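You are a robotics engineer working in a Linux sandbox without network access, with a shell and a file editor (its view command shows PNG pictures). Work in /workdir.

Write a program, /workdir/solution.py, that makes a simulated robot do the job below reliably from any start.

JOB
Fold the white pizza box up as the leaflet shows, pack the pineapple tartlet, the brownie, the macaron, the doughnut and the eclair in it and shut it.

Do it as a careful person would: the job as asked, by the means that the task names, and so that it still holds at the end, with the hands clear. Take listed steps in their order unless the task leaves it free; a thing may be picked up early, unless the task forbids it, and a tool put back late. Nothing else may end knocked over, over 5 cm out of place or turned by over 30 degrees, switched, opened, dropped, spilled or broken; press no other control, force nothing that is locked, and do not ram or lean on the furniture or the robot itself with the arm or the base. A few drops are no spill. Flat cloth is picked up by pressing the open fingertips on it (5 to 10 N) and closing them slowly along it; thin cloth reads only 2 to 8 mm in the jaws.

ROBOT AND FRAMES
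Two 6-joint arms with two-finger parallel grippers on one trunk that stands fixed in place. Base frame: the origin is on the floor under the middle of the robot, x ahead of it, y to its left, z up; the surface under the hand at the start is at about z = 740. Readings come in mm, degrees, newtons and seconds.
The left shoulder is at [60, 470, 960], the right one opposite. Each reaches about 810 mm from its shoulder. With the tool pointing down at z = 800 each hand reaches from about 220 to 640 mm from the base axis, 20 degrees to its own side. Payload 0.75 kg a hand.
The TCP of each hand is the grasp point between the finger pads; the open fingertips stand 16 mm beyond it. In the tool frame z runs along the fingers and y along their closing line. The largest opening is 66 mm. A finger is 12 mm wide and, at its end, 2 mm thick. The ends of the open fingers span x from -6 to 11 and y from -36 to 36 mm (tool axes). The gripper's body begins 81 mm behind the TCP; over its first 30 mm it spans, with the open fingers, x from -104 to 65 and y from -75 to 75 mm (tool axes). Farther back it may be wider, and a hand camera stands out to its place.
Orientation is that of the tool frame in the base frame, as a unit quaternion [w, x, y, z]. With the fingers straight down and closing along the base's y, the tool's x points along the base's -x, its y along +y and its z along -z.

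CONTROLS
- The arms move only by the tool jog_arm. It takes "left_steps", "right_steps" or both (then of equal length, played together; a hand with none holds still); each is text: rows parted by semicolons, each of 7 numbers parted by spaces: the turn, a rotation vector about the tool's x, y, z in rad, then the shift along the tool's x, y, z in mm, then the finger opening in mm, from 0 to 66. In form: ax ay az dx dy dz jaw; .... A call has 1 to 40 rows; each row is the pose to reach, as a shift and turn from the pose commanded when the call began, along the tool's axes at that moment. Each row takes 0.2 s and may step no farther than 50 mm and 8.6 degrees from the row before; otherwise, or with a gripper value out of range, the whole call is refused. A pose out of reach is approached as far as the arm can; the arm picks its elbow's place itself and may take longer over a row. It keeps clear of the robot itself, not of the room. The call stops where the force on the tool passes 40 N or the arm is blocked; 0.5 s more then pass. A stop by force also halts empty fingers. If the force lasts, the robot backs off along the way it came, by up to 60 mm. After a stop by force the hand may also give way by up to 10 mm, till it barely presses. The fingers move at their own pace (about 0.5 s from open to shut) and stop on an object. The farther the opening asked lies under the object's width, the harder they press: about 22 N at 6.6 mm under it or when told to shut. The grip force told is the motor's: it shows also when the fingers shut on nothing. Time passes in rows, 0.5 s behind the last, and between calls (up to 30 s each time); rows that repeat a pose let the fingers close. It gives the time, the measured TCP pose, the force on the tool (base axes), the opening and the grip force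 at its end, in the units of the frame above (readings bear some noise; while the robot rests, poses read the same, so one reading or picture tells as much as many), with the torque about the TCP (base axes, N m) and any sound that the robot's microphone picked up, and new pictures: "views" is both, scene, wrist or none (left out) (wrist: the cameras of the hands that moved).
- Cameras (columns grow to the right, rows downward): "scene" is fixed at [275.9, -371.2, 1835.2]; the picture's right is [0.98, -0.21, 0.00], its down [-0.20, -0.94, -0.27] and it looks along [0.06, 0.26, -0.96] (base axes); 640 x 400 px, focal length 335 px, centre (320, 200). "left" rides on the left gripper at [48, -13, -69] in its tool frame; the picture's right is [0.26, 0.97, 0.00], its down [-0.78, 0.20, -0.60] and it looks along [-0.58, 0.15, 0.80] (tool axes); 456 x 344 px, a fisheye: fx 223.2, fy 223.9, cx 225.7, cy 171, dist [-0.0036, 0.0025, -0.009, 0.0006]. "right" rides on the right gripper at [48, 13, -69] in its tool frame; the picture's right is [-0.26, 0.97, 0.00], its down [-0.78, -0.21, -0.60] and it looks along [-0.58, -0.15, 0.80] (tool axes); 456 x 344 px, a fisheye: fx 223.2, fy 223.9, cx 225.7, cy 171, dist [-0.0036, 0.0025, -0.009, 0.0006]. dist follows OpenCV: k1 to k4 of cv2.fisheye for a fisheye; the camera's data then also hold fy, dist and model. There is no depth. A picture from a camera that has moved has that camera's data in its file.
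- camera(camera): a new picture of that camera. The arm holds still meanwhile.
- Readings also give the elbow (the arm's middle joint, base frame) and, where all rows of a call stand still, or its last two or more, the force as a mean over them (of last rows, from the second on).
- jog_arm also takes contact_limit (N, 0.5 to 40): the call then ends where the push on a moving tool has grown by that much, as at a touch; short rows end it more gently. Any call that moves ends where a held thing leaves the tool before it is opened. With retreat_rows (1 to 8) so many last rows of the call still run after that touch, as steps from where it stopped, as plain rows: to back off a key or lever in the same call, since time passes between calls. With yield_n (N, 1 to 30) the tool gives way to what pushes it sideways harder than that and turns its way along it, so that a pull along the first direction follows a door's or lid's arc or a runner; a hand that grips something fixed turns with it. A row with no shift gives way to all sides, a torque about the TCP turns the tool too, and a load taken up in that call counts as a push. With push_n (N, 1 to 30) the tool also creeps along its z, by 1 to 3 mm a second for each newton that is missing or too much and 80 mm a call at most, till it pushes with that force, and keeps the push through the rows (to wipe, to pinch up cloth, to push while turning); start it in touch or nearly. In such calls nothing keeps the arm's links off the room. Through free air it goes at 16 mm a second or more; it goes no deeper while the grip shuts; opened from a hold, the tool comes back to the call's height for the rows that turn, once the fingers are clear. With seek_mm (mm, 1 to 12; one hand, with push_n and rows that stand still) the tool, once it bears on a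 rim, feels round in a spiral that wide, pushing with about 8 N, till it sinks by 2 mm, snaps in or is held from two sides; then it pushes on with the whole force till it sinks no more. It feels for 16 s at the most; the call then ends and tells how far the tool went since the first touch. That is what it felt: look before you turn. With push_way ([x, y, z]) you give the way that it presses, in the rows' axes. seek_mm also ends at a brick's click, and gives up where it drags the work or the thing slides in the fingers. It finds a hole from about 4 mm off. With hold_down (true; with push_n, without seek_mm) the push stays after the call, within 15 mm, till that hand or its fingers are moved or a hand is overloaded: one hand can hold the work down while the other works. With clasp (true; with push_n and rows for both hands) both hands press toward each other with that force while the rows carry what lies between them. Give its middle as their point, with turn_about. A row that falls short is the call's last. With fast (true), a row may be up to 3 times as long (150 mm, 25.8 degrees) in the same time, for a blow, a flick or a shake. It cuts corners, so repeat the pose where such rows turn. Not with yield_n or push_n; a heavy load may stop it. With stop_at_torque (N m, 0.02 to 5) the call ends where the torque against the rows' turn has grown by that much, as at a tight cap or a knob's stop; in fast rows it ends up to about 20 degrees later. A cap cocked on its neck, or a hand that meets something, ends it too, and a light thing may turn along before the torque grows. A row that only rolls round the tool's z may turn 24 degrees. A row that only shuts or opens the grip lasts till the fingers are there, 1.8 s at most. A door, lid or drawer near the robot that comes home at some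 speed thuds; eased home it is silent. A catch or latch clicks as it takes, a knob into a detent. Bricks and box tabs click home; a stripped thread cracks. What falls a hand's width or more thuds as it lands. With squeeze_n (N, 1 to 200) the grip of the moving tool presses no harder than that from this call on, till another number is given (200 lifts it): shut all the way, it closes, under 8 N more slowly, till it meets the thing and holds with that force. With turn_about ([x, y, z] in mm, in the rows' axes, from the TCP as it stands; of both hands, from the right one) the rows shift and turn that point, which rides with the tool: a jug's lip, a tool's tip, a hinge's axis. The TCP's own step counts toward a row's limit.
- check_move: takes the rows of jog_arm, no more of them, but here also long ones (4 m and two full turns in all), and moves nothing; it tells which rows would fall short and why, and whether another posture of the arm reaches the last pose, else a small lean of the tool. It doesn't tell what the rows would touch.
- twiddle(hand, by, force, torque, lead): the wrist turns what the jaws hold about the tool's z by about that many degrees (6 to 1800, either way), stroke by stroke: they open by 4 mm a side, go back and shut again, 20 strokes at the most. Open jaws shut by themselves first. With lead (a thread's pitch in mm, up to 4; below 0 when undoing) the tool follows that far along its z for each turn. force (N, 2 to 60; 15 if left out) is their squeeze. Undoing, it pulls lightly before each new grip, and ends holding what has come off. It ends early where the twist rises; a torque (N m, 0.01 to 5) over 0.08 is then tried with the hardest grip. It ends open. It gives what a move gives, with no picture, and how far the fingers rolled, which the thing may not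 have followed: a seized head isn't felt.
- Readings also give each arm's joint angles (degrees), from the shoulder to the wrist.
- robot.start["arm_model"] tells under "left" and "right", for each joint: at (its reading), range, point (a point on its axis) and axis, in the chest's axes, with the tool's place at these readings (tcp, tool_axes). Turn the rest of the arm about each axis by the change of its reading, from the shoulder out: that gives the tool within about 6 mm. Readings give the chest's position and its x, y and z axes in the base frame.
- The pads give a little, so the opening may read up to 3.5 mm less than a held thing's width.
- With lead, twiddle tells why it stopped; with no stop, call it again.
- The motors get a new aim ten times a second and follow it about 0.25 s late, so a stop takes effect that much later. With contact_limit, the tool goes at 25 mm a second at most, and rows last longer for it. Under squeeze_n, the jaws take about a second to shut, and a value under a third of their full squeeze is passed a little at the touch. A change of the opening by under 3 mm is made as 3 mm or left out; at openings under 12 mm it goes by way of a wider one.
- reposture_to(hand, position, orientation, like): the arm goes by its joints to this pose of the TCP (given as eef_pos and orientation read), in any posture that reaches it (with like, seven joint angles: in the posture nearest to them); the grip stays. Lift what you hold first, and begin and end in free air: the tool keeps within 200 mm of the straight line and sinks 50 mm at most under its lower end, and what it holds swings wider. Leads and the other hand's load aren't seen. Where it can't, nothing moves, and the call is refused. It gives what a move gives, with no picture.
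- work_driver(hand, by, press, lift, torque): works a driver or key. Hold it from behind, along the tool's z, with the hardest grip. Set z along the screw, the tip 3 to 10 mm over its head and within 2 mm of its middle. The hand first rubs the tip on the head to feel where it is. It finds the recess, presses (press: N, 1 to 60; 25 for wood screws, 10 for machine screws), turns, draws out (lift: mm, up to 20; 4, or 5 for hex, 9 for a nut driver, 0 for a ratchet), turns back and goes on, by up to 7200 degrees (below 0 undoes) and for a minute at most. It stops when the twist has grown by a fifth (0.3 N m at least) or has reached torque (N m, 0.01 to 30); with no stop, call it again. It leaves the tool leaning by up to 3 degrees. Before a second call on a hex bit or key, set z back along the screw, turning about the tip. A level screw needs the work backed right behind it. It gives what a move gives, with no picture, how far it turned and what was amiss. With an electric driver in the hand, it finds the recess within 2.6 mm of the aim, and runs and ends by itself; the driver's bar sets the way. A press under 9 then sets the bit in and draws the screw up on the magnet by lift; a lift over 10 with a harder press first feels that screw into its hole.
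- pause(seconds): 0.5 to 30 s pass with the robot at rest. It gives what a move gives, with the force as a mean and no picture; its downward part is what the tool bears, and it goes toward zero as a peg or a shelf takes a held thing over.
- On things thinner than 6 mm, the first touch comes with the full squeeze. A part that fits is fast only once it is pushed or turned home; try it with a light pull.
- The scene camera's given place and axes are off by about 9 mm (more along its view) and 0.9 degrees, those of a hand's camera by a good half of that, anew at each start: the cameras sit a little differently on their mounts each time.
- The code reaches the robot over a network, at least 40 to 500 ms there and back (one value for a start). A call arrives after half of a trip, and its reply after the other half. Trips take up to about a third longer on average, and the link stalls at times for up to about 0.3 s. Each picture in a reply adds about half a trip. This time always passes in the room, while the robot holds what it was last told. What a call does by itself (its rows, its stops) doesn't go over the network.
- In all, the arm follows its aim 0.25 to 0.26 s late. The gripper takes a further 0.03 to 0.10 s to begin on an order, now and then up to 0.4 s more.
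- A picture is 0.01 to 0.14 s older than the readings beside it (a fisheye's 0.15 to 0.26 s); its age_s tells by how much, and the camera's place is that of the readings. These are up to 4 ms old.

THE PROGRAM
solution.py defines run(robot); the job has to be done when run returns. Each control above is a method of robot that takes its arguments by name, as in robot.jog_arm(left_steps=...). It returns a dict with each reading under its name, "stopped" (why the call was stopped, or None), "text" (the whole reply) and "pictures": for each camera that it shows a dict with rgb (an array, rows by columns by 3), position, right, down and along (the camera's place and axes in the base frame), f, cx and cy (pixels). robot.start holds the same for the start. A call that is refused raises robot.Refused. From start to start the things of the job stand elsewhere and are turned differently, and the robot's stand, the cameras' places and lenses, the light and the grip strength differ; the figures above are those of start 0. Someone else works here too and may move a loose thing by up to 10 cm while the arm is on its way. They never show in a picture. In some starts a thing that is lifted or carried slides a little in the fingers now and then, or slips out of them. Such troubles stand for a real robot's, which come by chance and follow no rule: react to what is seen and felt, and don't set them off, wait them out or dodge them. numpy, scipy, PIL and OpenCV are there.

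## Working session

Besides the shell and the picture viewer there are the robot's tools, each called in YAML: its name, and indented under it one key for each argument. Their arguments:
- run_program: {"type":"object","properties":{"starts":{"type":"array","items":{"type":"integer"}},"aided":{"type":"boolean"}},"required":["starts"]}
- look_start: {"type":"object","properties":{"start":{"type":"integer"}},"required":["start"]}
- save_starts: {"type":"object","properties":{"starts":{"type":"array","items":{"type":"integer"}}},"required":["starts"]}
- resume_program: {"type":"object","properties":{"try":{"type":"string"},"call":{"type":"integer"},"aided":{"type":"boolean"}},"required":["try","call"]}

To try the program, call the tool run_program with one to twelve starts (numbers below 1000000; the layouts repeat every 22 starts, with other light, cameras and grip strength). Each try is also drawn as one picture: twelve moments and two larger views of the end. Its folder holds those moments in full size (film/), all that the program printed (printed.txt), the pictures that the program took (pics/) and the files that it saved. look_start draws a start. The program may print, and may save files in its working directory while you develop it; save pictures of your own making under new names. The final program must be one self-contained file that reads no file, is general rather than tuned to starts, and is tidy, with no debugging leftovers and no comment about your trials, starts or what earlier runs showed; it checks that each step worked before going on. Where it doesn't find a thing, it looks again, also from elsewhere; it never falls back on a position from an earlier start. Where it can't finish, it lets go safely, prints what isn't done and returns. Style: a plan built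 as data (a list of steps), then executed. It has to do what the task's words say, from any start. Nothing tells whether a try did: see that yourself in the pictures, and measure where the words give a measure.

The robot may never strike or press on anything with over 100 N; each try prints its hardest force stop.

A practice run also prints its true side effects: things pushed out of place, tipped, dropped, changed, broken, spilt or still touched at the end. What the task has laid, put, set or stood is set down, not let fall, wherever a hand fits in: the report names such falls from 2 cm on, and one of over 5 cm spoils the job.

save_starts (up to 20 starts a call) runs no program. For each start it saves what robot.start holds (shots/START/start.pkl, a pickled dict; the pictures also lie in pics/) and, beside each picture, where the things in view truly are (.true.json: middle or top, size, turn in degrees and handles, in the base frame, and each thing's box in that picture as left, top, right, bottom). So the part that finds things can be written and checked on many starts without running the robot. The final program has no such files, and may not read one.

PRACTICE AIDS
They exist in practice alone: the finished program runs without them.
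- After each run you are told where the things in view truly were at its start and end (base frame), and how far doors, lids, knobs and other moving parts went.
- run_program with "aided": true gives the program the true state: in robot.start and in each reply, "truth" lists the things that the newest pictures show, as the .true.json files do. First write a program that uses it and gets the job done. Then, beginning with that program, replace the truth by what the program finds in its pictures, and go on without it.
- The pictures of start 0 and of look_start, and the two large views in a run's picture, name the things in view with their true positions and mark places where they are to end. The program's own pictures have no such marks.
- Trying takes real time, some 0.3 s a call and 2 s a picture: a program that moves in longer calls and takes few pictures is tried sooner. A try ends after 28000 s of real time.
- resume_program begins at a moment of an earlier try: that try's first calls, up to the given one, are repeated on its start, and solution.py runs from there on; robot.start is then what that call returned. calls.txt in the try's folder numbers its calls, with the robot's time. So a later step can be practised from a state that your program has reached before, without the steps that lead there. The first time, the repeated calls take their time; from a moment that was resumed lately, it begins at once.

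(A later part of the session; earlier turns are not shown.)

```bash
cd /workdir; cat core/g_packing.py core/h_plan.py hooks.py; cat build.py; cat ed.py; cat lab.py
```

```text
'## Packing'
Pastry=namedtuple('Pastry','name length width height spot symmetry')
Stand=namedtuple('Stand','foot turn')
TARTLET=Pastry('pineapple tartlet',49,49,25,(-40,-57),0)
BROWNIE=Pastry('brownie',40,40,22,(-40,4),90)
MACARON=Pastry('macaron',42,42,24,(-40,60),0)
DOUGHNUT=Pastry('doughnut',56,56,21,(40,-49),0)
ECLAIR=Pastry('eclair',80,28,22,(42,40),180)
PASTRIES=(TARTLET,BROWNIE,MACARON,DOUGHNUT,ECLAIR)
CARRY_TILT,GRIP_HEIGHT,CARRY_HEIGHT=12.,8.,64.
LEAFLET=np.vstack([block((590,900),(-100,500),(TABLE,)),block((780,900),(-100,500),(TABLE+265,))])
PLATFORM=block((-100,170),(-610,610),(790,833))
FURNITURE=[Placed(Solid(corners,15.),np.eye(3),np.zeros(3)) for corners in (LEAFLET,PLATFORM)]
def pastry_solid(pastry,stand):
    ring=[(1,1),(1,-1),(-1,1),(-1,-1)] if pastry.symmetry else [(cos(a),sin(a)) for a in range(0,360,30)]
    corners=[(a*pastry.length/2,b*pastry.width/2,z) for a,b in ring for z in (0,pastry.height)]
    return Placed(Solid(np.array(corners)),rz(stand.turn),stand.foot)
def grasp(rig,pastry):
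    """The waypoint for taking a pastry that keeps the hand farthest from everything else."""
    arm,stand,options=rig.left,rig.stands[pastry],[]
    around=[pastry_solid(*pair) for pair in rig.stands.items() if pair[0] is not pastry]+box_solids(rig.world.pose,rig.world.angles)[1:]
    for heading in stand.turn+np.arange(0,360,pastry.symmetry or 15):
        way=Way(stand.foot+UP*GRIP_HEIGHT,aimed(heading,CARRY_TILT),min(WIDEST,pastry.width+18)); q=arm.joints(way)
        if q is not None and arm.joints(way.up(70)) is not None:
            room=gap(finger_solids(way),around,12)+arm.clearance(way,FURNITURE,24)
            strain=abs(wrapped(heading-rig.world.pose[2]+90))/30+max(0,abs(q[5])-140)/3+max(0,q[4]-110)/2
            options.append((room-strain,way))
    if not options: raise Trouble(f'the {pastry.name} is out of reach')
    return max(options,key=lambda option:option[0])[1]
def find_pastries(rig): pass
def pack(rig,pastry):
    arm=rig.left; bring_to(rig,PACKING_PLACE); rig.park(rig.right); rig.release(arm); find_pastries(rig); take=grasp(rig,pastry)
    arm.go(*arm.route(take.up(70,rest=2))); rig.shot('left'); find_pastries(rig); take=grasp(rig,pastry)
    arm.go(take.up(28,rest=2)); miss=(arm.here.at-arm.way.at)*[1,1,0]
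    arm.go(take.plus(-.7*miss,speed=40,rest=1)); arm.go(arm.way.but(jaw=pastry.width,pinch=True,rest=6),squeeze_n=4)
    height=arm.here.at[2]-rig.stands[pastry].foot[2]
    put=rig.way((*pastry.spot,CARD+height),aimed(-90,CARRY_TILT),pastry.width,pinch=True,speed=50)
    def carried(way,**more): return way.up(TABLE+CARRY_HEIGHT+height-way.at[2],**more)
    arm.go(carried(arm.way,speed=80),carried(put,speed=150),put.up(-1.5,rest=1),slips=0)
    clear=arm.way.but(jaw=min(WIDEST,pastry.width+9),pinch=False,rest=2)
    arm.go(clear,clear.up(70,speed=120,rest=2),squeeze_n=200); rig.look('left')
    rig.stands[pastry]=Stand(rig.at(*pastry.spot,CARD),rig.world.pose[2]+90)
'## The plan'
Step=namedtuple('Step','what act arguments check')
def bent(**least): return lambda rig:all(rig.world.angles[name]>angle for name,angle in least.items())
def packed(pastry): return lambda rig:np.abs(rig.local(rig.stands[pastry].foot)[:2]).max()<90
WALL_F=Flap('sideF','right',(HALF_WIDTH,-60),0,51.2,-90,10)
WALL_N=Flap('sideN','right',(-HALF_WIDTH,-60),180,51.2,-90,-10)
WING_N=Flap('wingN','right',(-LID_HALF_WIDTH,-235),180,43.8,-90)
WING_F=Flap('wingF','right',(LID_HALF_WIDTH,-295),0,43.8,-90,most_lean=45)
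LIP=Flap('lip','right',(0,LID_END),-90,43.7,-90)
PLAN=[Step('find the box',find_box,(),bent()),
      Step('fold up the far side wall',fold_wall,(WALL_F,),bent(sideF=65)),
      Step('fold up the near side wall',fold_wall,(WALL_N,),bent(sideN=65)),
      Step('fold in the near back ear',fold_ear,('backEarN',15),bent(backEarN=72)),
      Step('fold in the far back ear',fold_ear,('backEarF',20,-8),bent(backEarF=72)),
      Step('fold in the near front ear',fold_ear,('frontEarN',20),bent(frontEarN=72)),
      Step('straighten the near side wall',stand_wall,('sideN',20),bent(sideN=78)),
      Step('fold in the far front ear',fold_ear,('frontEarF',32,6),bent(frontEarF=72)),
      Step('straighten the far side wall',stand_wall,('sideF',42),bent(sideF=78)),
      Step('fold up the front wall',raise_front,(),bent(front=25)),
      Step('roll the inner wall over until its tabs click',tuck_front,(),bent(front=80,top=65,inner=75)),
      Step('fold the near wing of the lid',fold_lid_flap,(WING_N,176),bent(wingN=80)),
      Step('fold the far wing of the lid',fold_lid_flap,(WING_F,176),bent(wingF=80)),
      Step('fold the lip of the lid',fold_lid_flap,(LIP,138),bent(lip=52)),
      Step('lift the lid off the table',lift_lid,(),bent(back=6)),
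      Step('fold up the back wall with the lid',raise_back,(),bent(back=16)),
      *[Step(f'pack the {pastry.name}',pack,(pastry,),packed(pastry)) for pastry in PASTRIES],
      Step('shut the lid',shut_lid,(),bent(back=82,lid=84))]
MOST_TRIES=4
def recover(rig):
    """Lets go, and looks at everything anew from the lookouts."""
    for _ in range(3):
        try:
            rig.let_go()
            if rig.survey(): return
        except (Trouble,rig.robot.Refused): continue
def attempt(rig,step):
    """Does one step, and tells whether it has worked."""
    try:
        step.act(rig,*step.arguments)
    except (Trouble,rig.robot.Refused) as trouble:
        print(f'Trouble with "{step.what}": {trouble}'); recover(rig)
        return False
    return step.check(rig)
def run(robot):
    rig,tries,done=Rig(robot),Counter(),set()
    while True:
        open_steps=[step for step in PLAN if step not in done or not step.check(rig)]
        if not open_steps or tries[open_steps[0]]>=MOST_TRIES: break
        step=open_steps[0]; tries[step]+=1; done.discard(step)
        if attempt(rig,step): done.add(step)
    if open_steps: recover(rig)
    print('Not done: '+'; '.join(step.what for step in open_steps) if open_steps else 'The box is folded, packed and shut.')
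import pickle,traceback,time as _time,os
np.set_printoptions(precision=1,suppress=True,linewidth=200)
TN={'right side':'sideN','left side':'sideF','right front ear':'frontEarN','left front ear':'frontEarF','right back ear':'backEarN','left back ear':'backEarF','front wall':'front','wall top':'top','inner wall':'inner','back wall':'back','right lid wing':'wingN','left lid wing':'wingF','lid flap':'lip'}
class D: n=0; truth={}; things={}; shown={}; rig=None; skip=[]; done=[]; raw={}; gauge=np.array([4.,-2,0]); t=0; note=''
def true_state(o):
    T=o.get('truth') or []; out={}; D.fresh=[]
    if isinstance(T,dict): T=T['things']
    for t in T:
        n=t['name'].replace('white pizza box','').strip()
        if n=='': out['pose']=np.array([*t['centre'][:2],t['yaw']%360-180]); out['tilt']=t.get('tilt')
        elif 'now' in t: out[TN.get(n,n)]=t['now']
        else: D.things[n]=t; D.fresh.append(n)
    return out
def ints(v): return ','.join('%d'%round(x) for x in v)
def log(*a):
    with open('log.txt','a') as f: print(*a,file=f)
class Counted:
    def __init__(s,robot): s.robot=robot
    def __getattr__(s,k):
        v=getattr(s.robot,k)
        if k in ('start','Refused'): return v
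        def call(**kw):
            o=v(**kw); D.n+=1; D.truth=true_state(o); D.t=o.get('t',D.t); D.kw=kw
            if k=='camera': D.raw[kw['camera']]=dict(o['pictures'][kw['camera']])
            return o
        return call
def where():
    f=[x for x in traceback.extract_stack() if x.filename.endswith('solution.py') and x.lineno<CORE_LINES and x.name not in ('move','go','take','run','attempt','<genexpr>')]
    return '%s:%d'%(f[-1].name,f[-1].lineno) if f else ''
def changes():
    T=D.truth; out=[]
    if 'pose' in T and (np.abs(T['pose']-D.shown.get('pose',0)).max()>.5 or T['tilt']): out.append('P'+ints(T['pose'])+(' TILT%s'%T['tilt'] if T['tilt'] else '')); D.shown['pose']=T['pose']
    for k in HINGES:
        if k in T and abs(T[k]-D.shown.get(k,0))>1.5: out.append('%s=%.0f'%(k,T[k])); D.shown[k]=T[k]
    return out
_take=Rig.take
def take(s,o):
    _take(s,o); out=['#%d t%.0f'%(D.n,D.t),where()]
    for k,a in s.arms.items():
        if k+'_steps' in D.kw:
            h,g=a.here,a.way; out.append(f"|{k[0]} {ints(s.local(h.at))} off {ints(s.axes.T@(h.at-g.at))} w{a.width:.0f}/{g.jaw:.0f} F {ints(o[k+'_ft_force'])}")
    log(*out,*changes(),*[l[:170] for l in o['text'].split('\n') if 'heard' in l or 'out of reach' in l],*(['STOP',o['stopped'][:110]] if o['stopped'] else []))
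Rig.take=take
def correct(W):
    T=D.truth
    if 'pose' in T:
        p=T['pose']+D.gauge
        if length((p-W.pose)[:2])>9 or abs(p[2]-W.pose[2])>3: log('   CORRECT pose',W.pose,p); W.expect_pose(p,3,1)
    for k,v in T.items():
        if k in HINGES and abs(v-W.angles[k])>9: log('   CORRECT',k,round(W.angles[k]),v); W.expect(3.,**{k:v})
_find=World.find
def find(W,shots,otherwise=()):
    pickle.dump(dict(x=W.x,P=W.P,mounts=W.mounts,shots=[(s.camera,D.raw[s.camera],s.q) for s in shots],truth=D.truth,known=dict(D.shown),otherwise=otherwise,where=where()),open(f'see{D.n}.pkl','wb'))
    t0=_time.process_time(); f=_find(W,shots,otherwise); T=D.truth; sp=np.sqrt(np.diag(W.P))[W.BOX[3:]]
    bad=[f'{k}={v:.0f}~{s:.0f}({T[k]:.0f})' for (k,v),s in zip(W.angles.items(),sp) if k in T and abs(v-T[k])>3]
    log('  see',D.n,'+'.join(s.camera[0] for s in shots),f and '%d %.2f m%.0f'%(len(f.marks['kind']),f.share,f.merit),W.pose,'err',W.pose-T['pose'] if 'pose' in T else '?',*bad,'%.1fs'%(_time.process_time()-t0))
    if f and 'pose' in T and 'find_box' in where(): D.gauge=(W.pose-T['pose'])*[1,1,0]
    if 'fix' in MODE and 'find_box' not in where(): correct(W); return f or True
    return f
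World.find=find
if 'p' in MODE.split('+'):
    def find_pastries(rig,*a):
        for p in PASTRIES:
            if p.name in D.things and (p not in rig.stands or p.name in D.fresh):
                t=D.things[p.name]; rig.stands[p]=Stand(np.r_[t['centre'][:2]+D.gauge[:2],t['foot_top_z'][0]],t['yaw']+90)
_attempt=attempt
ARM=('command','trend','slack','holding')
def state(rig):
    holds={id(v):k for k,v in globals().items() if isinstance(v,Hold)}
    arms={k:dict(command=a.command,trend=a.trend,slack=a.slack,holding=holds.get(id(a.holding)),row=(vars(a.row.way),a.row.goal,a.row.aim),q=a.q,width=a.width) for k,a in rig.arms.items()}
    return dict(x=rig.world.x,P=rig.world.P,mounts=rig.world.mounts,arms=arms,packing=rig.place is PACKING_PLACE,clicks=rig.clicks,stands={p.name:tuple(v) for p,v in rig.stands.items()},done=list(D.done),gauge=D.gauge,things=D.things,shown=D.shown)
def attempt(rig,step):
    if step.what in D.skip: D.skip.remove(step.what); D.done.append(step.what); return True
    if STOP and STOP in step.what: raise SystemExit
    D.done=[w for w in D.done if w!=step.what]
    pickle.dump(state(rig),open(f'st{D.n}.pkl','wb')); log('== STEP',step.what,'at call',D.n); ok=_attempt(rig,step)
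    if ok: D.done.append(step.what)
    else: log('== FAILED',step.what); D.fails=getattr(D,'fails',0)+1
    if D.fails>=MOST_FAILS if not ok else False: raise SystemExit
    return ok
_print=print
def print(*a,**k):
    if 'file' not in k: log('PRINT',*a); _print('#%d'%D.n,*[str(x)[:150] for x in a])
    else: _print(*a,**k)
def restored(robot,path):
    d=pickle.load(open(path,'rb')); start=robot.start; real=World.__init__
    def init(s,_): real(s,pickle.load(open('/workdir/shots/0/start.pkl','rb'))); s.x,s.P,s.mounts=d['x'],d['P'],d['mounts']
    World.__init__=init; _init=Rig.__init__
    class Started(Counted): start=property(lambda s:{**start,**{k+n:v for k,a in d['arms'].items() for n,v in (('_joint angles',list(np.insert(a['q'],2,0))),('_eef_pos',list(forward(k,a['q'])[0])),('_width',a['width']))}})
    def rig_init(s,r):
        _init(s,r); s.place=PACKING_PLACE if d['packing'] else FOLDING_PLACE; s.clicks=d['clicks']; s.stands={p:Stand(*d['stands'][p.name]) for p in PASTRIES if p.name in d['stands']}
        for k,v in d['arms'].items():
            a=s.arms[k]; a.command,a.trend,a.slack=v['command'],v['trend'],v['slack']; a.holding=globals().get(v['holding']); a.row=Row(Way(**v['row'][0]),*v['row'][1:])
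    Rig.__init__=rig_init; D.skip=list(d['done']); D.gauge=d['gauge']; D.things=d['things']; D.shown=d['shown']
    return Started(robot)
_run=run
def run(robot):
    true_state(robot.start)
    if RESUME: D.n=int(RESUME[1]); robot=restored(robot,f'/workdir/runs/{RESUME[0]}/st{RESUME[1]}.pkl')
    else: robot=Counted(robot)
    try: _run(robot)
    except SystemExit: pass
    _print('end t%.0f'%D.t,'cpu%.0f'%_time.process_time(),len(D.done),'steps')
"""python build.py [MODE(dev|fix[+p]) [resume=060_start3:57] [stop=WORDS] [fails=N]] : core/*.py -> solution.py, formatted; dev appends the logging hooks."""
import ast,sys,glob,io,tokenize,re
WIDTH=120
class Selfish(ast.NodeTransformer):
    def visit_ClassDef(s,node):
        for f in node.body:
            if isinstance(f,ast.FunctionDef) and f.args.args and f.args.args[0].arg=='s':
                for n in ast.walk(f):
                    if isinstance(n,ast.Name) and n.id=='s': n.id='self'
                    if isinstance(n,ast.arg) and n.arg=='s': n.arg='self'
        return node
def tokens(text):
    return [t for t in tokenize.generate_tokens(io.StringIO(text).readline) if t.string.strip()]
def wrap(line):
    """Breaks one logical line inside its brackets, as shallowly as will do."""
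    if len(line)<=WIDTH: return [line]
    indent=len(line)-len(line.lstrip()); text=line.strip()
    try: T=tokens(text+(' pass' if text.endswith(':') else ''))
    except Exception: return [line]
    T=[t for t in T if t.start[1]<len(text)]; breaks=[]; stack=[]; infor=[]; fs=0
    for i,t in enumerate(T):
        if t.type==tokenize.FSTRING_START: fs+=1
        if t.type==tokenize.FSTRING_END: fs-=1; continue
        if fs: continue
        if t.type==tokenize.OP and t.string in '([{': stack.append(t.end[1]); infor.append(False); breaks.append((t.end[1],len(stack),None,6,tuple(stack)))
        elif t.type==tokenize.OP and t.string in ')]}': stack.pop(); infor.pop()
        elif stack and t.string=='for': breaks.append((t.start[1],len(stack),stack[-1],0,tuple(stack))); infor[-1]=True
        elif stack and t.string=='in': infor[-1]=False
        elif stack and t.string==',' and not infor[-1]: breaks.append((T[i+1].start[1],len(stack),stack[-1],1,tuple(stack)))
        elif stack and t.string in ('if','else','and','or'): breaks.append((t.start[1],len(stack),stack[-1],2,tuple(stack)))
        elif stack and t.string in '+-*@&|' and text[t.start[1]-1]==' ' and text[t.end[1]]==' ': breaks.append((t.start[1],len(stack),stack[-1],5,tuple(stack)))
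    best={}
    def solve(start,col,cols):
        key=(start,col,tuple(sorted(cols.items())))
        if key in best: return best[key]
        if col+len(text)-start<=WIDTH: r=(0,[' '*col+text[start:]])
        else:
            r=(1e9,[' '*col+text[start:]])
            options=[b for b in breaks if start<b[0] and col+len(text[start:b[0]].rstrip())<=WIDTH]
            for pos,depth,opener,cost,st in sorted(options,key=lambda b:(b[1]*4+b[3],-b[0]))[:6]:
                c={o:cols[o] if o<=start else col+o-start for o in st}
                if opener is None: c[st[-1]]=max([indent]+[v for o,v in cols.items() if o in st])+4
                k,rest=solve(pos,c[st[-1]],c); k+=10+depth*4+cost+(WIDTH-col-pos+start)/200
                if k<r[0]: r=(k,[' '*col+text[start:pos].rstrip()]+rest)
        best[key]=r; return r
    return solve(0,indent,{})[1]
def table(node):
    v=node.value; head=ast.unparse(node.targets[0])+' = '
    if isinstance(v,ast.Dict): items=[f'{ast.unparse(k)}: {ast.unparse(x)}' for k,x in zip(v.keys,v.values)]; b='{}'
    else: items=[ast.unparse(x) for x in v.elts]; b='[]'
    return [head+b[0]]+['    '+i+',' for i in items]+[b[1]]
def pretty(source):
    tree=Selfish().visit(ast.parse(source)); out=[]; was=None
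    for i,node in enumerate(tree.body):
        kind='def' if isinstance(node,(ast.FunctionDef,ast.ClassDef)) else 'import' if isinstance(node,(ast.Import,ast.ImportFrom)) else 'line'
        if isinstance(node,ast.Expr) and isinstance(node.value,ast.Constant):
            if i==0: out+=['"""'+node.value.value+'"""']; continue
            kind='head'; lines=[('# ---- '+node.value.value[3:]+' ').ljust(WIDTH,'-')]
        else:
            lines=ast.unparse(node).split('\n')
            if isinstance(node,ast.Assign) and isinstance(node.value,(ast.List,ast.Dict)) and len(lines[0])>WIDTH: lines=table(node)
        if was=='head': out+=['']*(1+(kind=='def'))
        elif kind in ('def','head') or was=='def': out+=['','']
        elif lines[0]=='import cv2': out+=['']
        doc=False; nested=None
        for l in lines:
            ind=len(l)-len(l.lstrip())
            if nested is not None and l.strip() and not doc and ind<=nested:
                if out[-1]: out+=['']
                nested=None
            if not doc and re.match(r' +def ',l) and (kind=='def' and (isinstance(node,ast.FunctionDef) or ind>4)): nested=ind
            plain=not doc and '"""' not in l
            if l.count('"""')==1: doc=not doc
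            if plain:
                m=re.match(r'(\s*(?:return|[\w., *]+ =) )\((.*)\)$',l)
                if m and len(l)-2<=WIDTH:
                    try:
                        if isinstance(ast.parse(m[2],mode='eval').body,ast.Tuple) and not m[2].endswith(','): l=m[1]+m[2]
                    except SyntaxError: pass
                out+=wrap(l)
            else: out+=[l]
        was=kind
    text='\n'.join(out)+'\n'
    tree.body=[n for i,n in enumerate(tree.body) if i==0 or not (isinstance(n,ast.Expr) and isinstance(n.value,ast.Constant))]
    assert ast.dump(ast.parse(text))==ast.dump(tree)
    return text
def core(): return pretty('\n'.join(open(f).read() for f in sorted(glob.glob('/workdir/core/*.py'))))
if __name__=='__main__':
    text=core(); print(text.count('\n'),'lines; long:',[i+1 for i,l in enumerate(text.split('\n')) if len(l)>WIDTH])
    if len(sys.argv)>1:
        o=dict(a.split('=') for a in sys.argv[2:])
        text+=f"\nCORE_LINES={text.count(chr(10))+1}\nMODE={sys.argv[1]!r}\nRESUME={o['resume'].split(':') if 'resume' in o else None!r}\nSTOP={o.get('stop')!r}\nMOST_FAILS={o.get('fails',6)}\n"+open('/workdir/hooks.py').read()
    open('/workdir/solution.py','w').write(text)
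def sub(p,*pairs):
    p=p if '/' in p or p.endswith('.py') else __import__('glob').glob(f'/workdir/core/{p}_*.py')[0]; t=open(p).read()
    for a,b in pairs:
        assert t.count(a)>=1,a; t=t.replace(a,b)
    open(p,'w').write(t)
def between(p,first,last,new):
    p=p if '/' in p or p.endswith('.py') else __import__('glob').glob(f'/workdir/core/{p}_*.py')[0]; t=open(p).read(); a=t.index(first); b=t.index(last,a) if last else len(t)
    open(p,'w').write(t[:a]+new+t[b:])
"""Offline helpers on top of the core modules."""
import sys,json,pickle,glob,os,time
os.environ.setdefault('OMP_NUM_THREADS','1'); os.environ.setdefault('OPENBLAS_NUM_THREADS','1')
from PIL import Image
for _f in sorted(glob.glob('/workdir/core/*.py')): exec(compile(open(_f).read(),_f,'exec'),globals())
np.set_printoptions(precision=1,suppress=True,linewidth=170)
def start(i): return pickle.load(open(f'/workdir/shots/{i%22}/start.pkl','rb'))
def truth(i):
    return {t['name'].replace('white pizza ',''):t for c in ['scene','left','right'] for t in json.load(open(f'/workdir/shots/{i%22}/pics/000_{c}.true.json'))['things']}
def true_pose(i): t=truth(i)['box']; return np.array([*t['centre'][:2],t['yaw']%360-180])
def sheet(ims,cols,out='/workdir/v/a.png',scale=1.0):
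    ims=[cv2.resize(i,None,fx=scale,fy=scale,interpolation=cv2.INTER_CUBIC if scale>1 else cv2.INTER_AREA) if scale!=1 else i for i in ims]
    h=max(i.shape[0] for i in ims); w=max(i.shape[1] for i in ims)
    W=np.zeros((h*((len(ims)+cols-1)//cols),w*cols,3),np.uint8)
    for k,i in enumerate(ims): W[h*(k//cols):h*(k//cols)+i.shape[0],w*(k%cols):w*(k%cols)+i.shape[1]]=i
    Image.fromarray(W).save(out)
def rundir(n,s='*'): return glob.glob(f'/workdir/runs/{int(n):03d}_start{s}')[0]
def png(path): return np.array(Image.open(path).convert('RGB'))
def label(im,text): im=im.copy(); cv2.putText(im,text,(4,16),0,.55,(255,255,0),2); return im
def draw(picture,pose,angles,col=(255,0,0),im=None,scale=1):
    im=cv2.resize(picture.rgb,None,fx=scale,fy=scale,interpolation=cv2.INTER_CUBIC) if im is None else im
    for o in outlines(pose,angles):
        for a,b in zip(o,np.roll(o,-1,0)):
            P=np.linspace(a,b,max(2,int(length(a-b)/4))); P=P[(P-picture.eye)@picture.R[:,2]>5]
            for x,y in (picture.project(P)+.5)*scale-.5:
                if 0<=x<im.shape[1]-1 and 0<=y<im.shape[0]-1: im[int(round(y)),int(round(x))]=col
    return im
```

```bash
cd /workdir; cut -c1-210 runs/060_start10/log.txt | head -130
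```

```text
== STEP find the box at call 0
#1 t1 sync:929 P426,-47,-4
#2 t2 sync:929
#6 t7 find_box:1098 |l -99,134,109 off 1,2,-1 w66/66 F 2,-2,5 |r -68,-315,112 off -3,1,2 w66/66 F 11,5,-3
  see 8 l+r 271 0.84 m231 [431.3 -48.7  -4.5] err [ 5.3 -1.7 -0.5] 0.1s
#9 t12 find_box:1098 |l 0,110,89 off -2,1,-1 w40/40 F -8,8,1 |r 37,-218,88 off -1,1,-2 w42/40 F -10,-6,4
  see 11 l+r 253 0.82 m202 [431.  -48.5  -4.5] err [ 5.  -1.5 -0.5] 0.0s
#12 t17 find_box:1098 |l -87,73,80 off -2,1,0 w66/66 F -8,13,1 |r -59,-247,81 off 1,0,1 w64/66 F 9,5,-6
  see 14 l+r 226 0.84 m182 [431.  -48.5  -4.5] err [ 5.  -1.5 -0.5] 0.1s
== STEP fold up the far side wall at call 14
#15 t20 slide_flat:1124 |l 0,135,74 off 0,0,-1 w66/66 F 1,-2,4
#16 t22 slide_flat:1124 |r 2,-201,74 off 2,-1,-1 w64/66 F -10,-6,2
  see 18 l+r 178 0.84 m136 [430.8 -48.7  -4.5] err [ 4.8 -1.7 -0.5] 0.0s
#19 t25 slide_flat:1127 |l 0,136,3 off 0,1,0 w14/14 F -2,3,11 |r 0,-200,2 off 0,0,0 w14/14 F 6,3,16
#20 t28 slide_flat:1130 |l -1,135,3 off -1,0,1 w14/14 F -2,10,10 |r -1,-204,3 off -1,-4,0 w14/14 F 10,7,0 P409,-84,-1
#21 t30 slide_flat:1131 |l 0,137,79 off 1,2,4 w66/66 F 0,2,-6 |r -2,-205,78 off -2,-1,3 w66/66 F -1,0,-9 P409,-85,-1
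  see 23 l+r 202 0.84 m167 [413.7 -86.1  -0.7] err [ 4.7 -1.1  0.3] 0.1s
#24 t34 park:1053 |r 2,-281,135 off 0,1,0 w66/66 F 12,3,-3
#25 t37 hold:1061 |l 0,84,75 off 0,0,1 w66/66 F 2,-2,4
  see 27 l+r 269 0.83 m214 [413.7 -86.1  -0.7] err [ 4.7 -1.1  0.3] 0.1s
#28 t42 hold:1064 |l 2,86,3 off 2,2,-1 w0/0 F 6,-7,18
#29 t46 approach:1213 |r 92,-61,29 off -1,-1,1 w66/66 F 5,3,5
  see 30 r 56 0.83 m50 [413.7 -86.6  -0.8] err [ 4.7 -1.6  0.2] 0.0s
#31 t49 stroke:1228 |r 92,-61,4 off -1,-1,1 w66/66 F 0,1,22 P409,-84,-1
#32 t51 stroke:1229 |r 94,-62,3 off 2,-2,0 w57/59 F 10,1,6
#33 t55 stroke:1232 |r 92,-63,4 off -1,-3,0 w54/56 F 22,6,6 P406,-84,-2 sideF=35
#34 t59 stroke:1234 |r 95,-59,29 off 2,1,1 w65/66 F -20,-11,2 sideF=12
  see 35 r 54 0.81 m45 [410.7 -87.3  -2. ] err [ 4.7 -3.3 -0. ] 0.0s
#36 t62 stroke:1228 |r 95,-60,3 off 2,0,0 w64/66 F 9,6,21
#37 t64 stroke:1229 |r 95,-61,3 off 3,-1,0 w54/58 F 20,8,8
#38 t68 stroke:1232 |r 93,-65,4 off 0,-5,0 w46/53 F 13,0,21 P401,-84,-4 sideF=65
#39 t72 stroke:1234 |r 92,-62,41 off -2,-2,1 w66/66 F -19,-10,2 P400,-84,-4 sideF=29
  see 40 r 52 0.73 m34 [404.8 -86.4  -4.4] err [ 4.8 -2.4 -0.4] 0.0s
#41 t78 push_over:1264 |r 81,-63,37 off 7,-3,8 w46/45 F 16,5,1 P397,-85,-6 sideF=118
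#42 t81 fold_wall:1278 |r 73,-62,27 off -7,-2,-7 w45/45 F -8,-7,10 sideF=136 frontEarF=-2 backEarF=-2
#43 t84 fold_wall:1278 |r 71,-62,23 off -2,-2,-4 w46/45 F 12,3,16 sideF=145 frontEarF=-23 backEarF=-23
#44 t87 fold_wall:1278 |r 66,-62,15 off -3,-2,-7 w46/45 F 14,6,16 sideF=159 frontEarF=-71 backEarF=-71
#45 t93 fold_wall:1284 |r 95,-60,80 off -1,0,1 w66/66 F -1,-1,-7 P399,-84,-5 sideF=82 frontEarF=-34 backEarF=-34
  see 46 r 36 0.79 m29 [404.1 -87.2  -4.4] err [ 5.1 -3.2  0.6] backEarF=-42~8(-34) 0.0s
== STEP fold up the near side wall at call 46
#47 t95 release:1041 |l 5,85,7 off 1,0,3 w0/0 F -1,1,-6
#48 t99 slide_flat:1124 |l -1,134,77 off -1,-1,2 w66/66 F 10,-12,-5
#49 t102 slide_flat:1124 |r 0,-200,74 off 0,0,0 w66/66 F 11,7,-4
  see 51 l+r 170 0.79 m113 [403.5 -85.6  -5.2] err [ 4.5 -1.6 -0.2] 0.1s
#52 t105 slide_flat:1127 |l -1,136,4 off -1,1,1 w14/14 F -1,1,13 |r -1,-200,3 off -1,0,0 w14/14 F 2,1,14 P399,-85,-5
#53 t108 slide_flat:1130 |l 0,136,4 off 0,1,1 w15/14 F 7,0,12 |r -1,-201,3 off -1,-1,0 w15/14 F -15,-4,9 P405,-87,-2
#54 t111 slide_flat:1131 |l -1,137,79 off -1,1,3 w66/66 F -1,1,-7 |r -2,-200,76 off -1,1,1 w66/66 F -1,-1,-8 P404,-88,-2
  see 56 l+r 182 0.79 m124 [408.6 -89.6  -1.9] err [ 4.6 -1.6  0.1] 0.1s
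#57 t114 park:1053 |r 14,-278,135 off 1,0,0 w66/66 F 12,3,-4
#58 t117 hold:1061 |l 0,84,75 off 0,0,1 w66/66 F 2,-3,5
  see 60 l+r 263 0.79 m192 [408.4 -89.3  -1.9] err [ 4.4 -1.3  0.1] 0.1s
#61 t122 hold:1064 |l 0,88,3 off 0,4,-1 w0/0 F 2,-2,22 P404,-89,-2
#62 t129 approach:1213 |r -94,-62,29 off 0,-2,1 w66/66 F 2,2,5
  see 63 r 68 0.82 m54 [409.1 -90.   -1.7] err [ 5.1 -1.   0.3] 0.0s
#64 t132 stroke:1228 |r -92,-63,4 off 1,-3,1 w66/66 F 4,-2,30
#65 t134 stroke:1229 |r -95,-62,3 off -3,-2,1 w60/59 F -13,-8,27
#66 t138 stroke:1232 |r -95,-63,4 off -3,-3,0 w52/60 F -17,-7,18 P405,-88,-2 sideN=35
#67 t142 stroke:1234 |r -93,-59,28 off 1,1,1 w66/66 F 8,9,-6 P406,-88,-1 sideN=11
  see 68 r 56 0.81 m39 [410.5 -89.   -0.9] err [ 4.5 -1.   0.1] 0.0s
#69 t146 stroke:1228 |r -92,-61,4 off 0,-1,1 w66/66 F 7,7,26
#70 t148 stroke:1229 |r -95,-60,3 off -2,0,1 w57/58 F -12,-7,24
#71 t152 stroke:1232 |r -98,-62,4 off -6,-2,0 w46/56 F -20,-5,16 P407,-87,-1 sideN=66
#72 t156 stroke:1234 |r -93,-60,40 off 0,0,1 w66/66 F 8,9,-6 P409,-87,0 sideN=30
  see 73 r 57 0.82 m45 [414.6 -88.3   0.1] err [ 5.6 -1.3  0.1] 0.0s
#74 t161 push_over:1264 |r -75,-60,30 off -1,0,1 w46/45 F -11,-8,8 P410,-87,1 sideN=134
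#75 t164 fold_wall:1278 |r -74,-60,28 off 1,0,-2 w46/45 F 1,6,12 sideN=137 frontEarN=-5 backEarN=-5
#76 t167 fold_wall:1278 |r -73,-61,25 off 0,-1,-2 w46/45 F -7,0,14 sideN=141 frontEarN=-13 backEarN=-13
#77 t170 fold_wall:1278 |r -71,-61,23 off 0,-1,-1 w46/45 F -7,1,17 sideN=145 frontEarN=-24 backEarN=-24
#78 t172 fold_wall:1278 |r -70,-61,22 off 0,-1,-1 w46/45 F -10,-5,19 sideN=148 frontEarN=-34 backEarN=-34
#79 t175 fold_wall:1278 |r -68,-61,20 off 0,-1,-1 w45/45 F -6,-2,16 sideN=153 frontEarN=-51 backEarN=-51
#80 t178 fold_wall:1278 |r -66,-61,16 off 1,-1,-3 w45/45 F -6,0,17 sideN=159 frontEarN=-73 backEarN=-73
#81 t183 fold_wall:1284 |r -99,-65,76 off -3,-5,-2 w66/66 F 2,2,-8 sideN=82 frontEarN=-37 backEarN=-37
  see 82 r 74 0.80 m57 [414.8 -88.4   1. ] err [ 4.8 -1.4 -0. ] frontEarN=-42~8(-37) 0.0s
== STEP fold in the near back ear at call 82
#83 t188 fold_ear:1324 |r -151,-104,78 off 1,0,1 w30/30 F 7,7,-5
  see 84 r 112 0.69 m66 [416.  -88.6   0.9] err [ 6.  -1.6 -0.1] 0.2s
#85 t194 fold_ear:1332 |r -70,-104,30 off 22,-38,-2 w0/0 F 0,0,0 P438,-72,7 sideN=97 backEarN=6 sideF=85 STOP stopped in row 26 (right hand): the force on the tool passed its limit at 40 N (the readings are fro
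PRINT Trouble with "fold in the near back ear": stopped in row 26 (right hand): the force on the tool passed its limit at 40 N (the readings are from after the stop); the commanded pose is now the measured one
#86 t196 release:1041 |l -2,82,8 off 1,-1,4 w0/0 F 0,2,-3 P437,-72,8
#87 t198 let_go:1078 |l -11,107,53 off -3,0,-4 w0/0 F 10,-11,-6
#88 t200 let_go:1078 |r -70,-118,81 off -1,-1,-3 w0/0 F 0,1,-9 P438,-72,8 sideN=94
#89 t204 park:1053 |l -23,216,133 off -2,0,-2 w66/66 F 0,1,-7
#90 t208 park:1053 |r -10,-280,131 off -2,-1,-4 w66/66 F -1,0,-7
  see 93 l+r+s 464 0.80 m330 [442.9 -73.7   7.5] err [ 4.9 -1.7 -0.5] 1.5s
== FAILED fold in the near back ear
== STEP fold in the near back ear at call 93
#94 t213 slide_flat:1124 |l -3,135,68 off -3,0,-6 w66/66 F -7,9,3
#95 t216 slide_flat:1124 |r -1,-200,73 off -1,0,-2 w66/66 F -13,-6,1
  see 97 l+r 178 0.80 m127 [443.  -73.1   7.5] err [ 5.  -1.1 -0.5] 0.1s
#98 t219 slide_flat:1127 |l -1,135,3 off -1,0,0 w14/14 F -1,1,20 |r -2,-201,3 off -2,-1,0 w14/14 F 7,2,19 P438,-73,8
#99 t222 slide_flat:1130 |l 2,133,4 off 2,-2,1 w15/14 F -3,16,18 |r 1,-202,3 off 1,-2,0 w14/14 F 15,4,4 P417,-89,3
#100 t225 slide_flat:1131 |l 0,136,72 off -2,2,-4 w66/66 F -1,0,-6 |r -2,-206,72 off -3,-3,-2 w66/66 F -1,0,-9
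  see 102 l+r 180 0.80 m132 [421.5 -90.2   2.9] err [ 4.5 -1.2 -0.1] 0.1s
#103 t226 slide_flat:1124 |l -1,135,73 off -1,0,-2 w66/66 F 9,-12,-2
#104 t228 slide_flat:1124 |r -4,-202,72 off -4,-2,-3 w66/66 F -12,-5,2
  see 106 l+r 174 0.80 m128 [421.2 -90.4   2.9] err [ 4.2 -1.4 -0.1] 0.1s
#107 t231 slide_flat:1127 |l -1,135,3 off -1,0,0 w14/14 F -7,8,19 |r -2,-202,3 off -2,-2,0 w14/14 F 6,2,22 P417,-90,3
#108 t234 slide_flat:1130 |l -3,136,3 off -3,1,1 w14/14 F 10,-10,4 |r -1,-200,3 off -1,0,0 w14/14 F 13,3,2 P409,-87,2
#109 t236 slide_flat:1131 |l -6,137,72 off -3,1,-3 w66/66 F 0,2,-7 |r -5,-202,72 off -3,-2,-3 w66/66 F -1,0,-8 P409,-87,1
  see 111 l+r 184 0.79 m135 [413.8 -88.3   1.4] err [ 4.8 -1.3  0.4] 0.1s
#112 t240 park:1053 |r -10,-280,133 off -2,0,-2 w66/66 F 12,3,-4
#113 t243 hold:1061 |l -1,86,67 off -1,2,-6 w66/66 F 3,-3,3
  see 115 l+r 265 0.78 m191 [413.8 -88.2   1.5] err [ 4.8 -1.2  0.5] 0.1s
#116 t247 hold:1064 |l 0,84,3 off 0,0,-1 w0/0 F 7,-9,21 P411,-89,1
#117 t252 fold_ear:1324 |r -132,-141,72 off -3,0,-3 w30/30 F 3,0,6 P411,-88,1
  see 118 r 138 0.70 m80 [415.3 -89.3   1.7] err [ 4.3 -1.3  0.7] 0.0s
#119 t257 fold_ear:1332 |r -73,-101,28 off 19,-35,-4 w0/0 F 4,4,1 P437,-71,7 sideN=98 STOP stopped in row 20 (right hand): the force on the tool passed its limit at 40 N (the readings are from after th
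PRINT Trouble with "fold in the near back ear": stopped in row 20 (right hand): the force on the tool passed its limit at 40 N (the readings are from after the stop); the commanded pose is now the measured one
#120 t259 release:1041 |l 2,83,8 off 3,-2,4 w0/0 F 0,0,-3 P436,-71,7
#121 t261 let_go:1078 |l -5,107,54 off 0,-1,-2 w0/0 F 8,-9,-6
#122 t263 let_go:1078 |r -75,-117,78 off -3,-3,-3 w0/0 F -2,-1,-8 P436,-72,7 sideN=94
#123 t267 park:1053 |l -17,219,132 off 0,2,-3 w66/66 F 2,-3,-5
#124 t271 park:1053 |r -12,-281,133 off 0,-3,-2 w66/66 F -1,0,-7
  see 127 l+r+s 463 0.80 m336 [441.9 -73.7   7.1] err [ 5.9 -1.7  0.1] 1.4s
== FAILED fold in the near back ear
== STEP fold in the near back ear at call 127
#128 t276 slide_flat:1124 |l -1,136,69 off -1,1,-6 w66/66 F -8,10,2
#129 t278 slide_flat:1124 |r -3,-205,72 off -3,-5,-3 w66/66 F -12,-6,0
  see 131 l+r 178 0.80 m130 [442.4 -73.1   6.9] err [ 6.4 -1.1 -0.1] 0.1s
#132 t282 slide_flat:1127 |l 0,136,3 off 0,1,0 w14/14 F -7,8,20 |r -1,-203,3 off -1,-3,0 w14/14 F 0,-1,17 P437,-72,7
#133 t285 slide_flat:1130 |l 2,134,3 off 2,-1,1 w14/14 F 0,9,17 |r 0,-205,3 off 0,-5,0 w13/14 F 14,3,3 P413,-89,2
#134 t287 slide_flat:1131 |l -1,137,70 off -3,3,-5 w66/66 F -1,1,-7 |r -1,-207,73 off -2,-2,-2 w66/66 F -1,-1,-8 P413,-87,2
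  see 136 l+r 179 0.80 m132 [417.3 -89.    2. ] err [ 4.3 -2.   0. ] 0.1s
#137 t291 park:1053 |r -17,-280,135 off -1,-2,0 w66/66 F 12,4,-4
#138 t294 hold:1061 |l 0,85,70 off 0,1,-4 w66/66 F 1,-2,4
  see 140 l+r 260 0.79 m189 [417.7 -89.1   2.1] err [ 4.7 -2.1  0.1] 0.1s
#141 t298 hold:1064 |l 0,85,2 off 0,1,-1 w0/0 F 2,-1,24 P413,-89,2
#142 t303 fold_ear:1324 |r -131,-142,72 off -1,-2,-2 w30/30 F 3,0,5 P414,-89,2
  see 143 r 136 0.73 m84 [419.2 -90.    2.2] err [ 5.2 -1.   0.2] 0.0s
#144 t308 fold_ear:1332 |r -75,-102,28 off 17,-37,-5 w0/0 F -4,-3,0 P439,-73,8 sideN=97 STOP stopped in row 21 (right hand): the force on the tool passed its limit at 40 N (the readings are from after th
```

```bash
cd /workdir; ls src; cat src/fold.py | sed -n 1,200p | grep -n "def fold_ear" ; awk '/def ear_way|def fold_ear|def ear/,0' src/fold.py | head -70; cut -c1-220 runs/047_start10/printed.txt | tail -45
```

```text
arm.py
arm0.py
box.py
cam.py
common.py
dbg.py
e1.py
e10.py
e11.py
e12.py
e13.py
e14.py
e15.py
e16.py
e17.py
e18.py
e19.py
e2.py
e20.py
e21.py
e22.py
e23.py
e24.py
e25.py
e26.py
e3.py
e4.py
e5.py
e6.py
e7.py
e8.py
e9.py
fit.py
flap.py
fold.py
front.py
hand.py
kin.py
pack.py
world.py
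40:def fold_ear(rig,name,side,top=150,seconds=0):
def ear_ways(rig,name,side,top=150):
    s=1 if name[-1]=='F' else -1; e=1 if name[0]=='f' else -1; wall='side'+name[-1]; W=rig.world; start=W.angles[name]; lean=W.angles[wall]
    spot=lambda a:(s*(101.6+29),e*(103.3+np.interp(a,[-45,40],[28,40]))); tilt,out={'fearF':(38,0),'fearN':(20,0),'bearF':(20,8),'bearN':(15,0)}[name]
    R=rig.axes@ry(s*out)@aimed(-e*90,tilt,-e*90)
    def way(a,flex=1.,**kw): return against(rig,name,{name:a,wall:lean+flex*np.interp(a,[0,40,100,150],[0,2,2,-3])},spot(a),R,side=side,**kw)
    rest=sprung(top)-3
    return ([way(start,0,off=12,speed=80)],[way(a,push=1.5,speed=60) for a in np.linspace(start,top,13)],
            [way(a,0,off=o) for a,o in zip(np.linspace(top,rest,5)[1:],(0,2,5,10))]+[way(rest,0,off=10).plus([0,0,50])])
def fold_ear(rig,name,side,top=150,seconds=0):
    W=rig.world; come,push,leave=ear_ways(rig,name,side,top); wall='side'+name[-1]
    rig.move(**{side:travel(rig,side,come[0].plus([0,0,45],rest=2))},views='wrist'); W.loosen(4,1,0); glance(rig)
    come,push,leave=ear_ways(rig,name,side,top)
    rig.move(**{side:come+push[:5]}); tell(rig,name,side[0],(name,wall))
    push[-1].rest=seconds*5; rig.move(**{side:push[5:]}); tell(rig,'top',side[0],(name,wall))
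    leave[-1].rest=2; rig.move(**{side:leave},views='wrist'); W.loosen(3,1,0); W.expect(8,**{name:sprung(top)-5,wall:W.angles[wall]}); glance(rig); tell(rig,'left','',(name,wall))
def wall_way(rig,name,side,v):
    s=1 if name=='sideF' else -1
    R=rig.axes@(rx(10)@aimed(0,0,90) if side=='right' else aimed(-90,42 if s>0 else 20,-90)); outer=int(np.sign(s*rig.axes[:,0]@R[:,1]))*(side=='right')
    return lambda a,face=-1,**kw:against(rig,name,{name:a},(s*139,v),R,45*abs(outer),-face*outer,face,**kw)
def set_side(rig,name,v,forces=(8,13,18,22,22,22,22)):
    W,arm=rig.world,rig.arm['right']; start=W.angles[name]; way=wall_way(rig,name,'right',v); N=(name,'fear'+name[-1],'bear'+name[-1])
    rig.move(right=travel(rig,'right',way(start-8,off=5))+[way(a,push=min(4,(a-start)*.1),speed=60) for a in np.linspace(start,138,10)]); tell(rig,'top','r',N)
    path=np.linspace(125,172,48); ways=[way(a) for a in path]
    for f in forces:
        k=np.argmin([abs(w.at[2]-arm.here().at[2]) for w in ways])
        try: rig.move(right=way(path[k]+1,push=f*.5,force=(0,0,-f*.55),rest=8)); tell(rig,'%d N at %d'%(f,path[k]),'r',N)
        except Stopped: tell(rig,'stopped','r',N)
    rig.move(right=[way(path[k])]+[way(a) for a in np.linspace(path[k],80,6)[1:]]+[way(75,off=3)]); tell(rig,'free','',N)
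    rig.move(right=[way(95,1,off=3),way(80,1),way(66,1,speed=50),way(80,1,off=8),way(80,1,off=8).plus([0,0,45],rest=2)],views='wrist')
    W.loosen(3,1,0); W.expect(5,**{name:73}); glance(rig); tell(rig,'off','',N)
def right_side(rig,name,side,v,top=95):
    W=rig.world; start=W.angles[name]; way=wall_way(rig,name,side,v)
    rig.move(**{side:travel(rig,side,way(start-8,off=5))+[way(start),way(top,push=1.5,speed=60)]}); tell(rig,'top',side[0],(name,))
    rig.move(**{side:[way(76,off=3),way(76,off=3).plus([0,0,45])]}); W.expect(3,**{name:88}); tell(rig,'off','',(name,))
top t237 |r -93,-66,32 off 1,-1,0 w0/0 g26 F 11,6,-6 P398,-104,2 bearN=172 sideN=83
seen [ 403.3 -106.7    2.1] sideN=80~2(83.0) (87, 0.71) [398.0, -104.0, 741.0, 2.0, 0]
left t240 P398,-104,2 bearN=92 sideN=83
saved 88 bearN
seen [ 402.3 -107.6    2. ] sideN=80~2(83.0) (36, 0.67) [398.0, -104.0, 741.0, 2.0, 0]
bearF t247 |r 92,-142,32 off -1,0,1 w0/0 g25 F 18,5,-5 P398,-104,2 bearF=25
top t251 |r 88,-69,35 off 2,-3,2 w0/0 g26 F -16,-8,4 P398,-104,2 bearF=171 sideF=84
seen [ 403.4 -106.7    1.8] sideN=80~2(83.0) sideF=86~1(83.3) (76, 0.7) [398.0, -104.0, 741.0, 2.0, 0]
left t253 P398,-104,2 bearF=92 sideF=83
saved 92 bearF
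seen [406.6 -87.8   1.9] sideN=78~1(83.0) sideF=86~1(83.3) (87, 0.65) [400.0, -85.0, 741.0, 2.0, 0]
fearN t275 |l -102,145,31 off 0,-1,1 w0/0 g25 F -8,8,4 P400,-85,2 fearN=17 sideN=92
top t280 |l -97,66,32 off -1,1,-1 w0/0 g26 F 2,0,3 P400,-85,2 fearN=172 sideN=76
seen [403.6 -86.3   1.8] sideN=80~1(77.0) sideF=86~1(83.3) (65, 0.77) [400.0, -85.0, 741.0, 2.0, 0]
left t282 P400,-85,2 fearN=93 sideN=77
top t284 |l -111,91,40 off -2,3,0 w0/0 g26 F -10,11,2 P400,-85,2 sideN=92
off t286 P400,-85,2 sideN=92
saved 102 N
seen [404.8 -85.5   1.5] sideN=88~3(92.0) sideF=86~1(83.3) (32, 0.82) [400.0, -84.0, 741.0, 2.0, 0]
Traceback (most recent call last):
  File "solution.py", line 705, in run
    for n in 'NF': fold_ear(rig,'fear'+n,'left',170,1); right_side(rig,'side'+n,'left',88); save(rig,n)
                   ~~~~~~~~^^^^^^^^^^^^^^^^^^^^^^^^^^^
  File "solution.py", line 637, in fold_ear
    rig.move(**{side:come+push[:5]}); tell(rig,name,side[0],(name,wall))
    ~~~~~~~~^^^^^^^^^^^^^^^^^^^^^^^^
  File "solution.py", line 415, in move
    n=max(s.arm[k].count(*now[k],nxt[k]) for k in paths); rest=max(w.rest for w in nxt.values())
  File "solution.py", line 415, in <genexpr>
    n=max(s.arm[k].count(*now[k],nxt[k]) for k in paths); rest=max(w.rest for w in nxt.values())
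          ~~~~~~~~~~~~~~^^^^^^^^^^^^^^^^
  File "solution.py", line 386, in count
    poses=[fk(s.side,q) for q in [qa]+[x[0] for x in s.leg(a,qa,b,n)]]
                                                     ~~~~~^^^^^^^^^^
  File "solution.py", line 378, in leg
    w=blend(a,b,k/n); q=qa+(qb-qa)*k/n if b.free else s.joints(w,q)
                                                      ~~~~~~~~^^^^^
  File "solution.py", line 372, in joints
    if q is None or q[2]<27 or q[4]<12 or np.any(q<LIM[:,0]+2) or np.any(q>LIM[:,1]-2): raise Trouble(f'{s.side} hand cannot reach {np.round(w.at)} {q}')
                                                                                        ^^^^^^^^^^^^^^^^^^^^^^^^^^^^^^^^^^^^^^^^^^^^^^^^^^^^^^^^^^^^^^^^^
<run_path>.Trouble: left hand cannot reach [565.  19. 781.] [32.1 69.3 32.  35.8 62.4 20.7]
```

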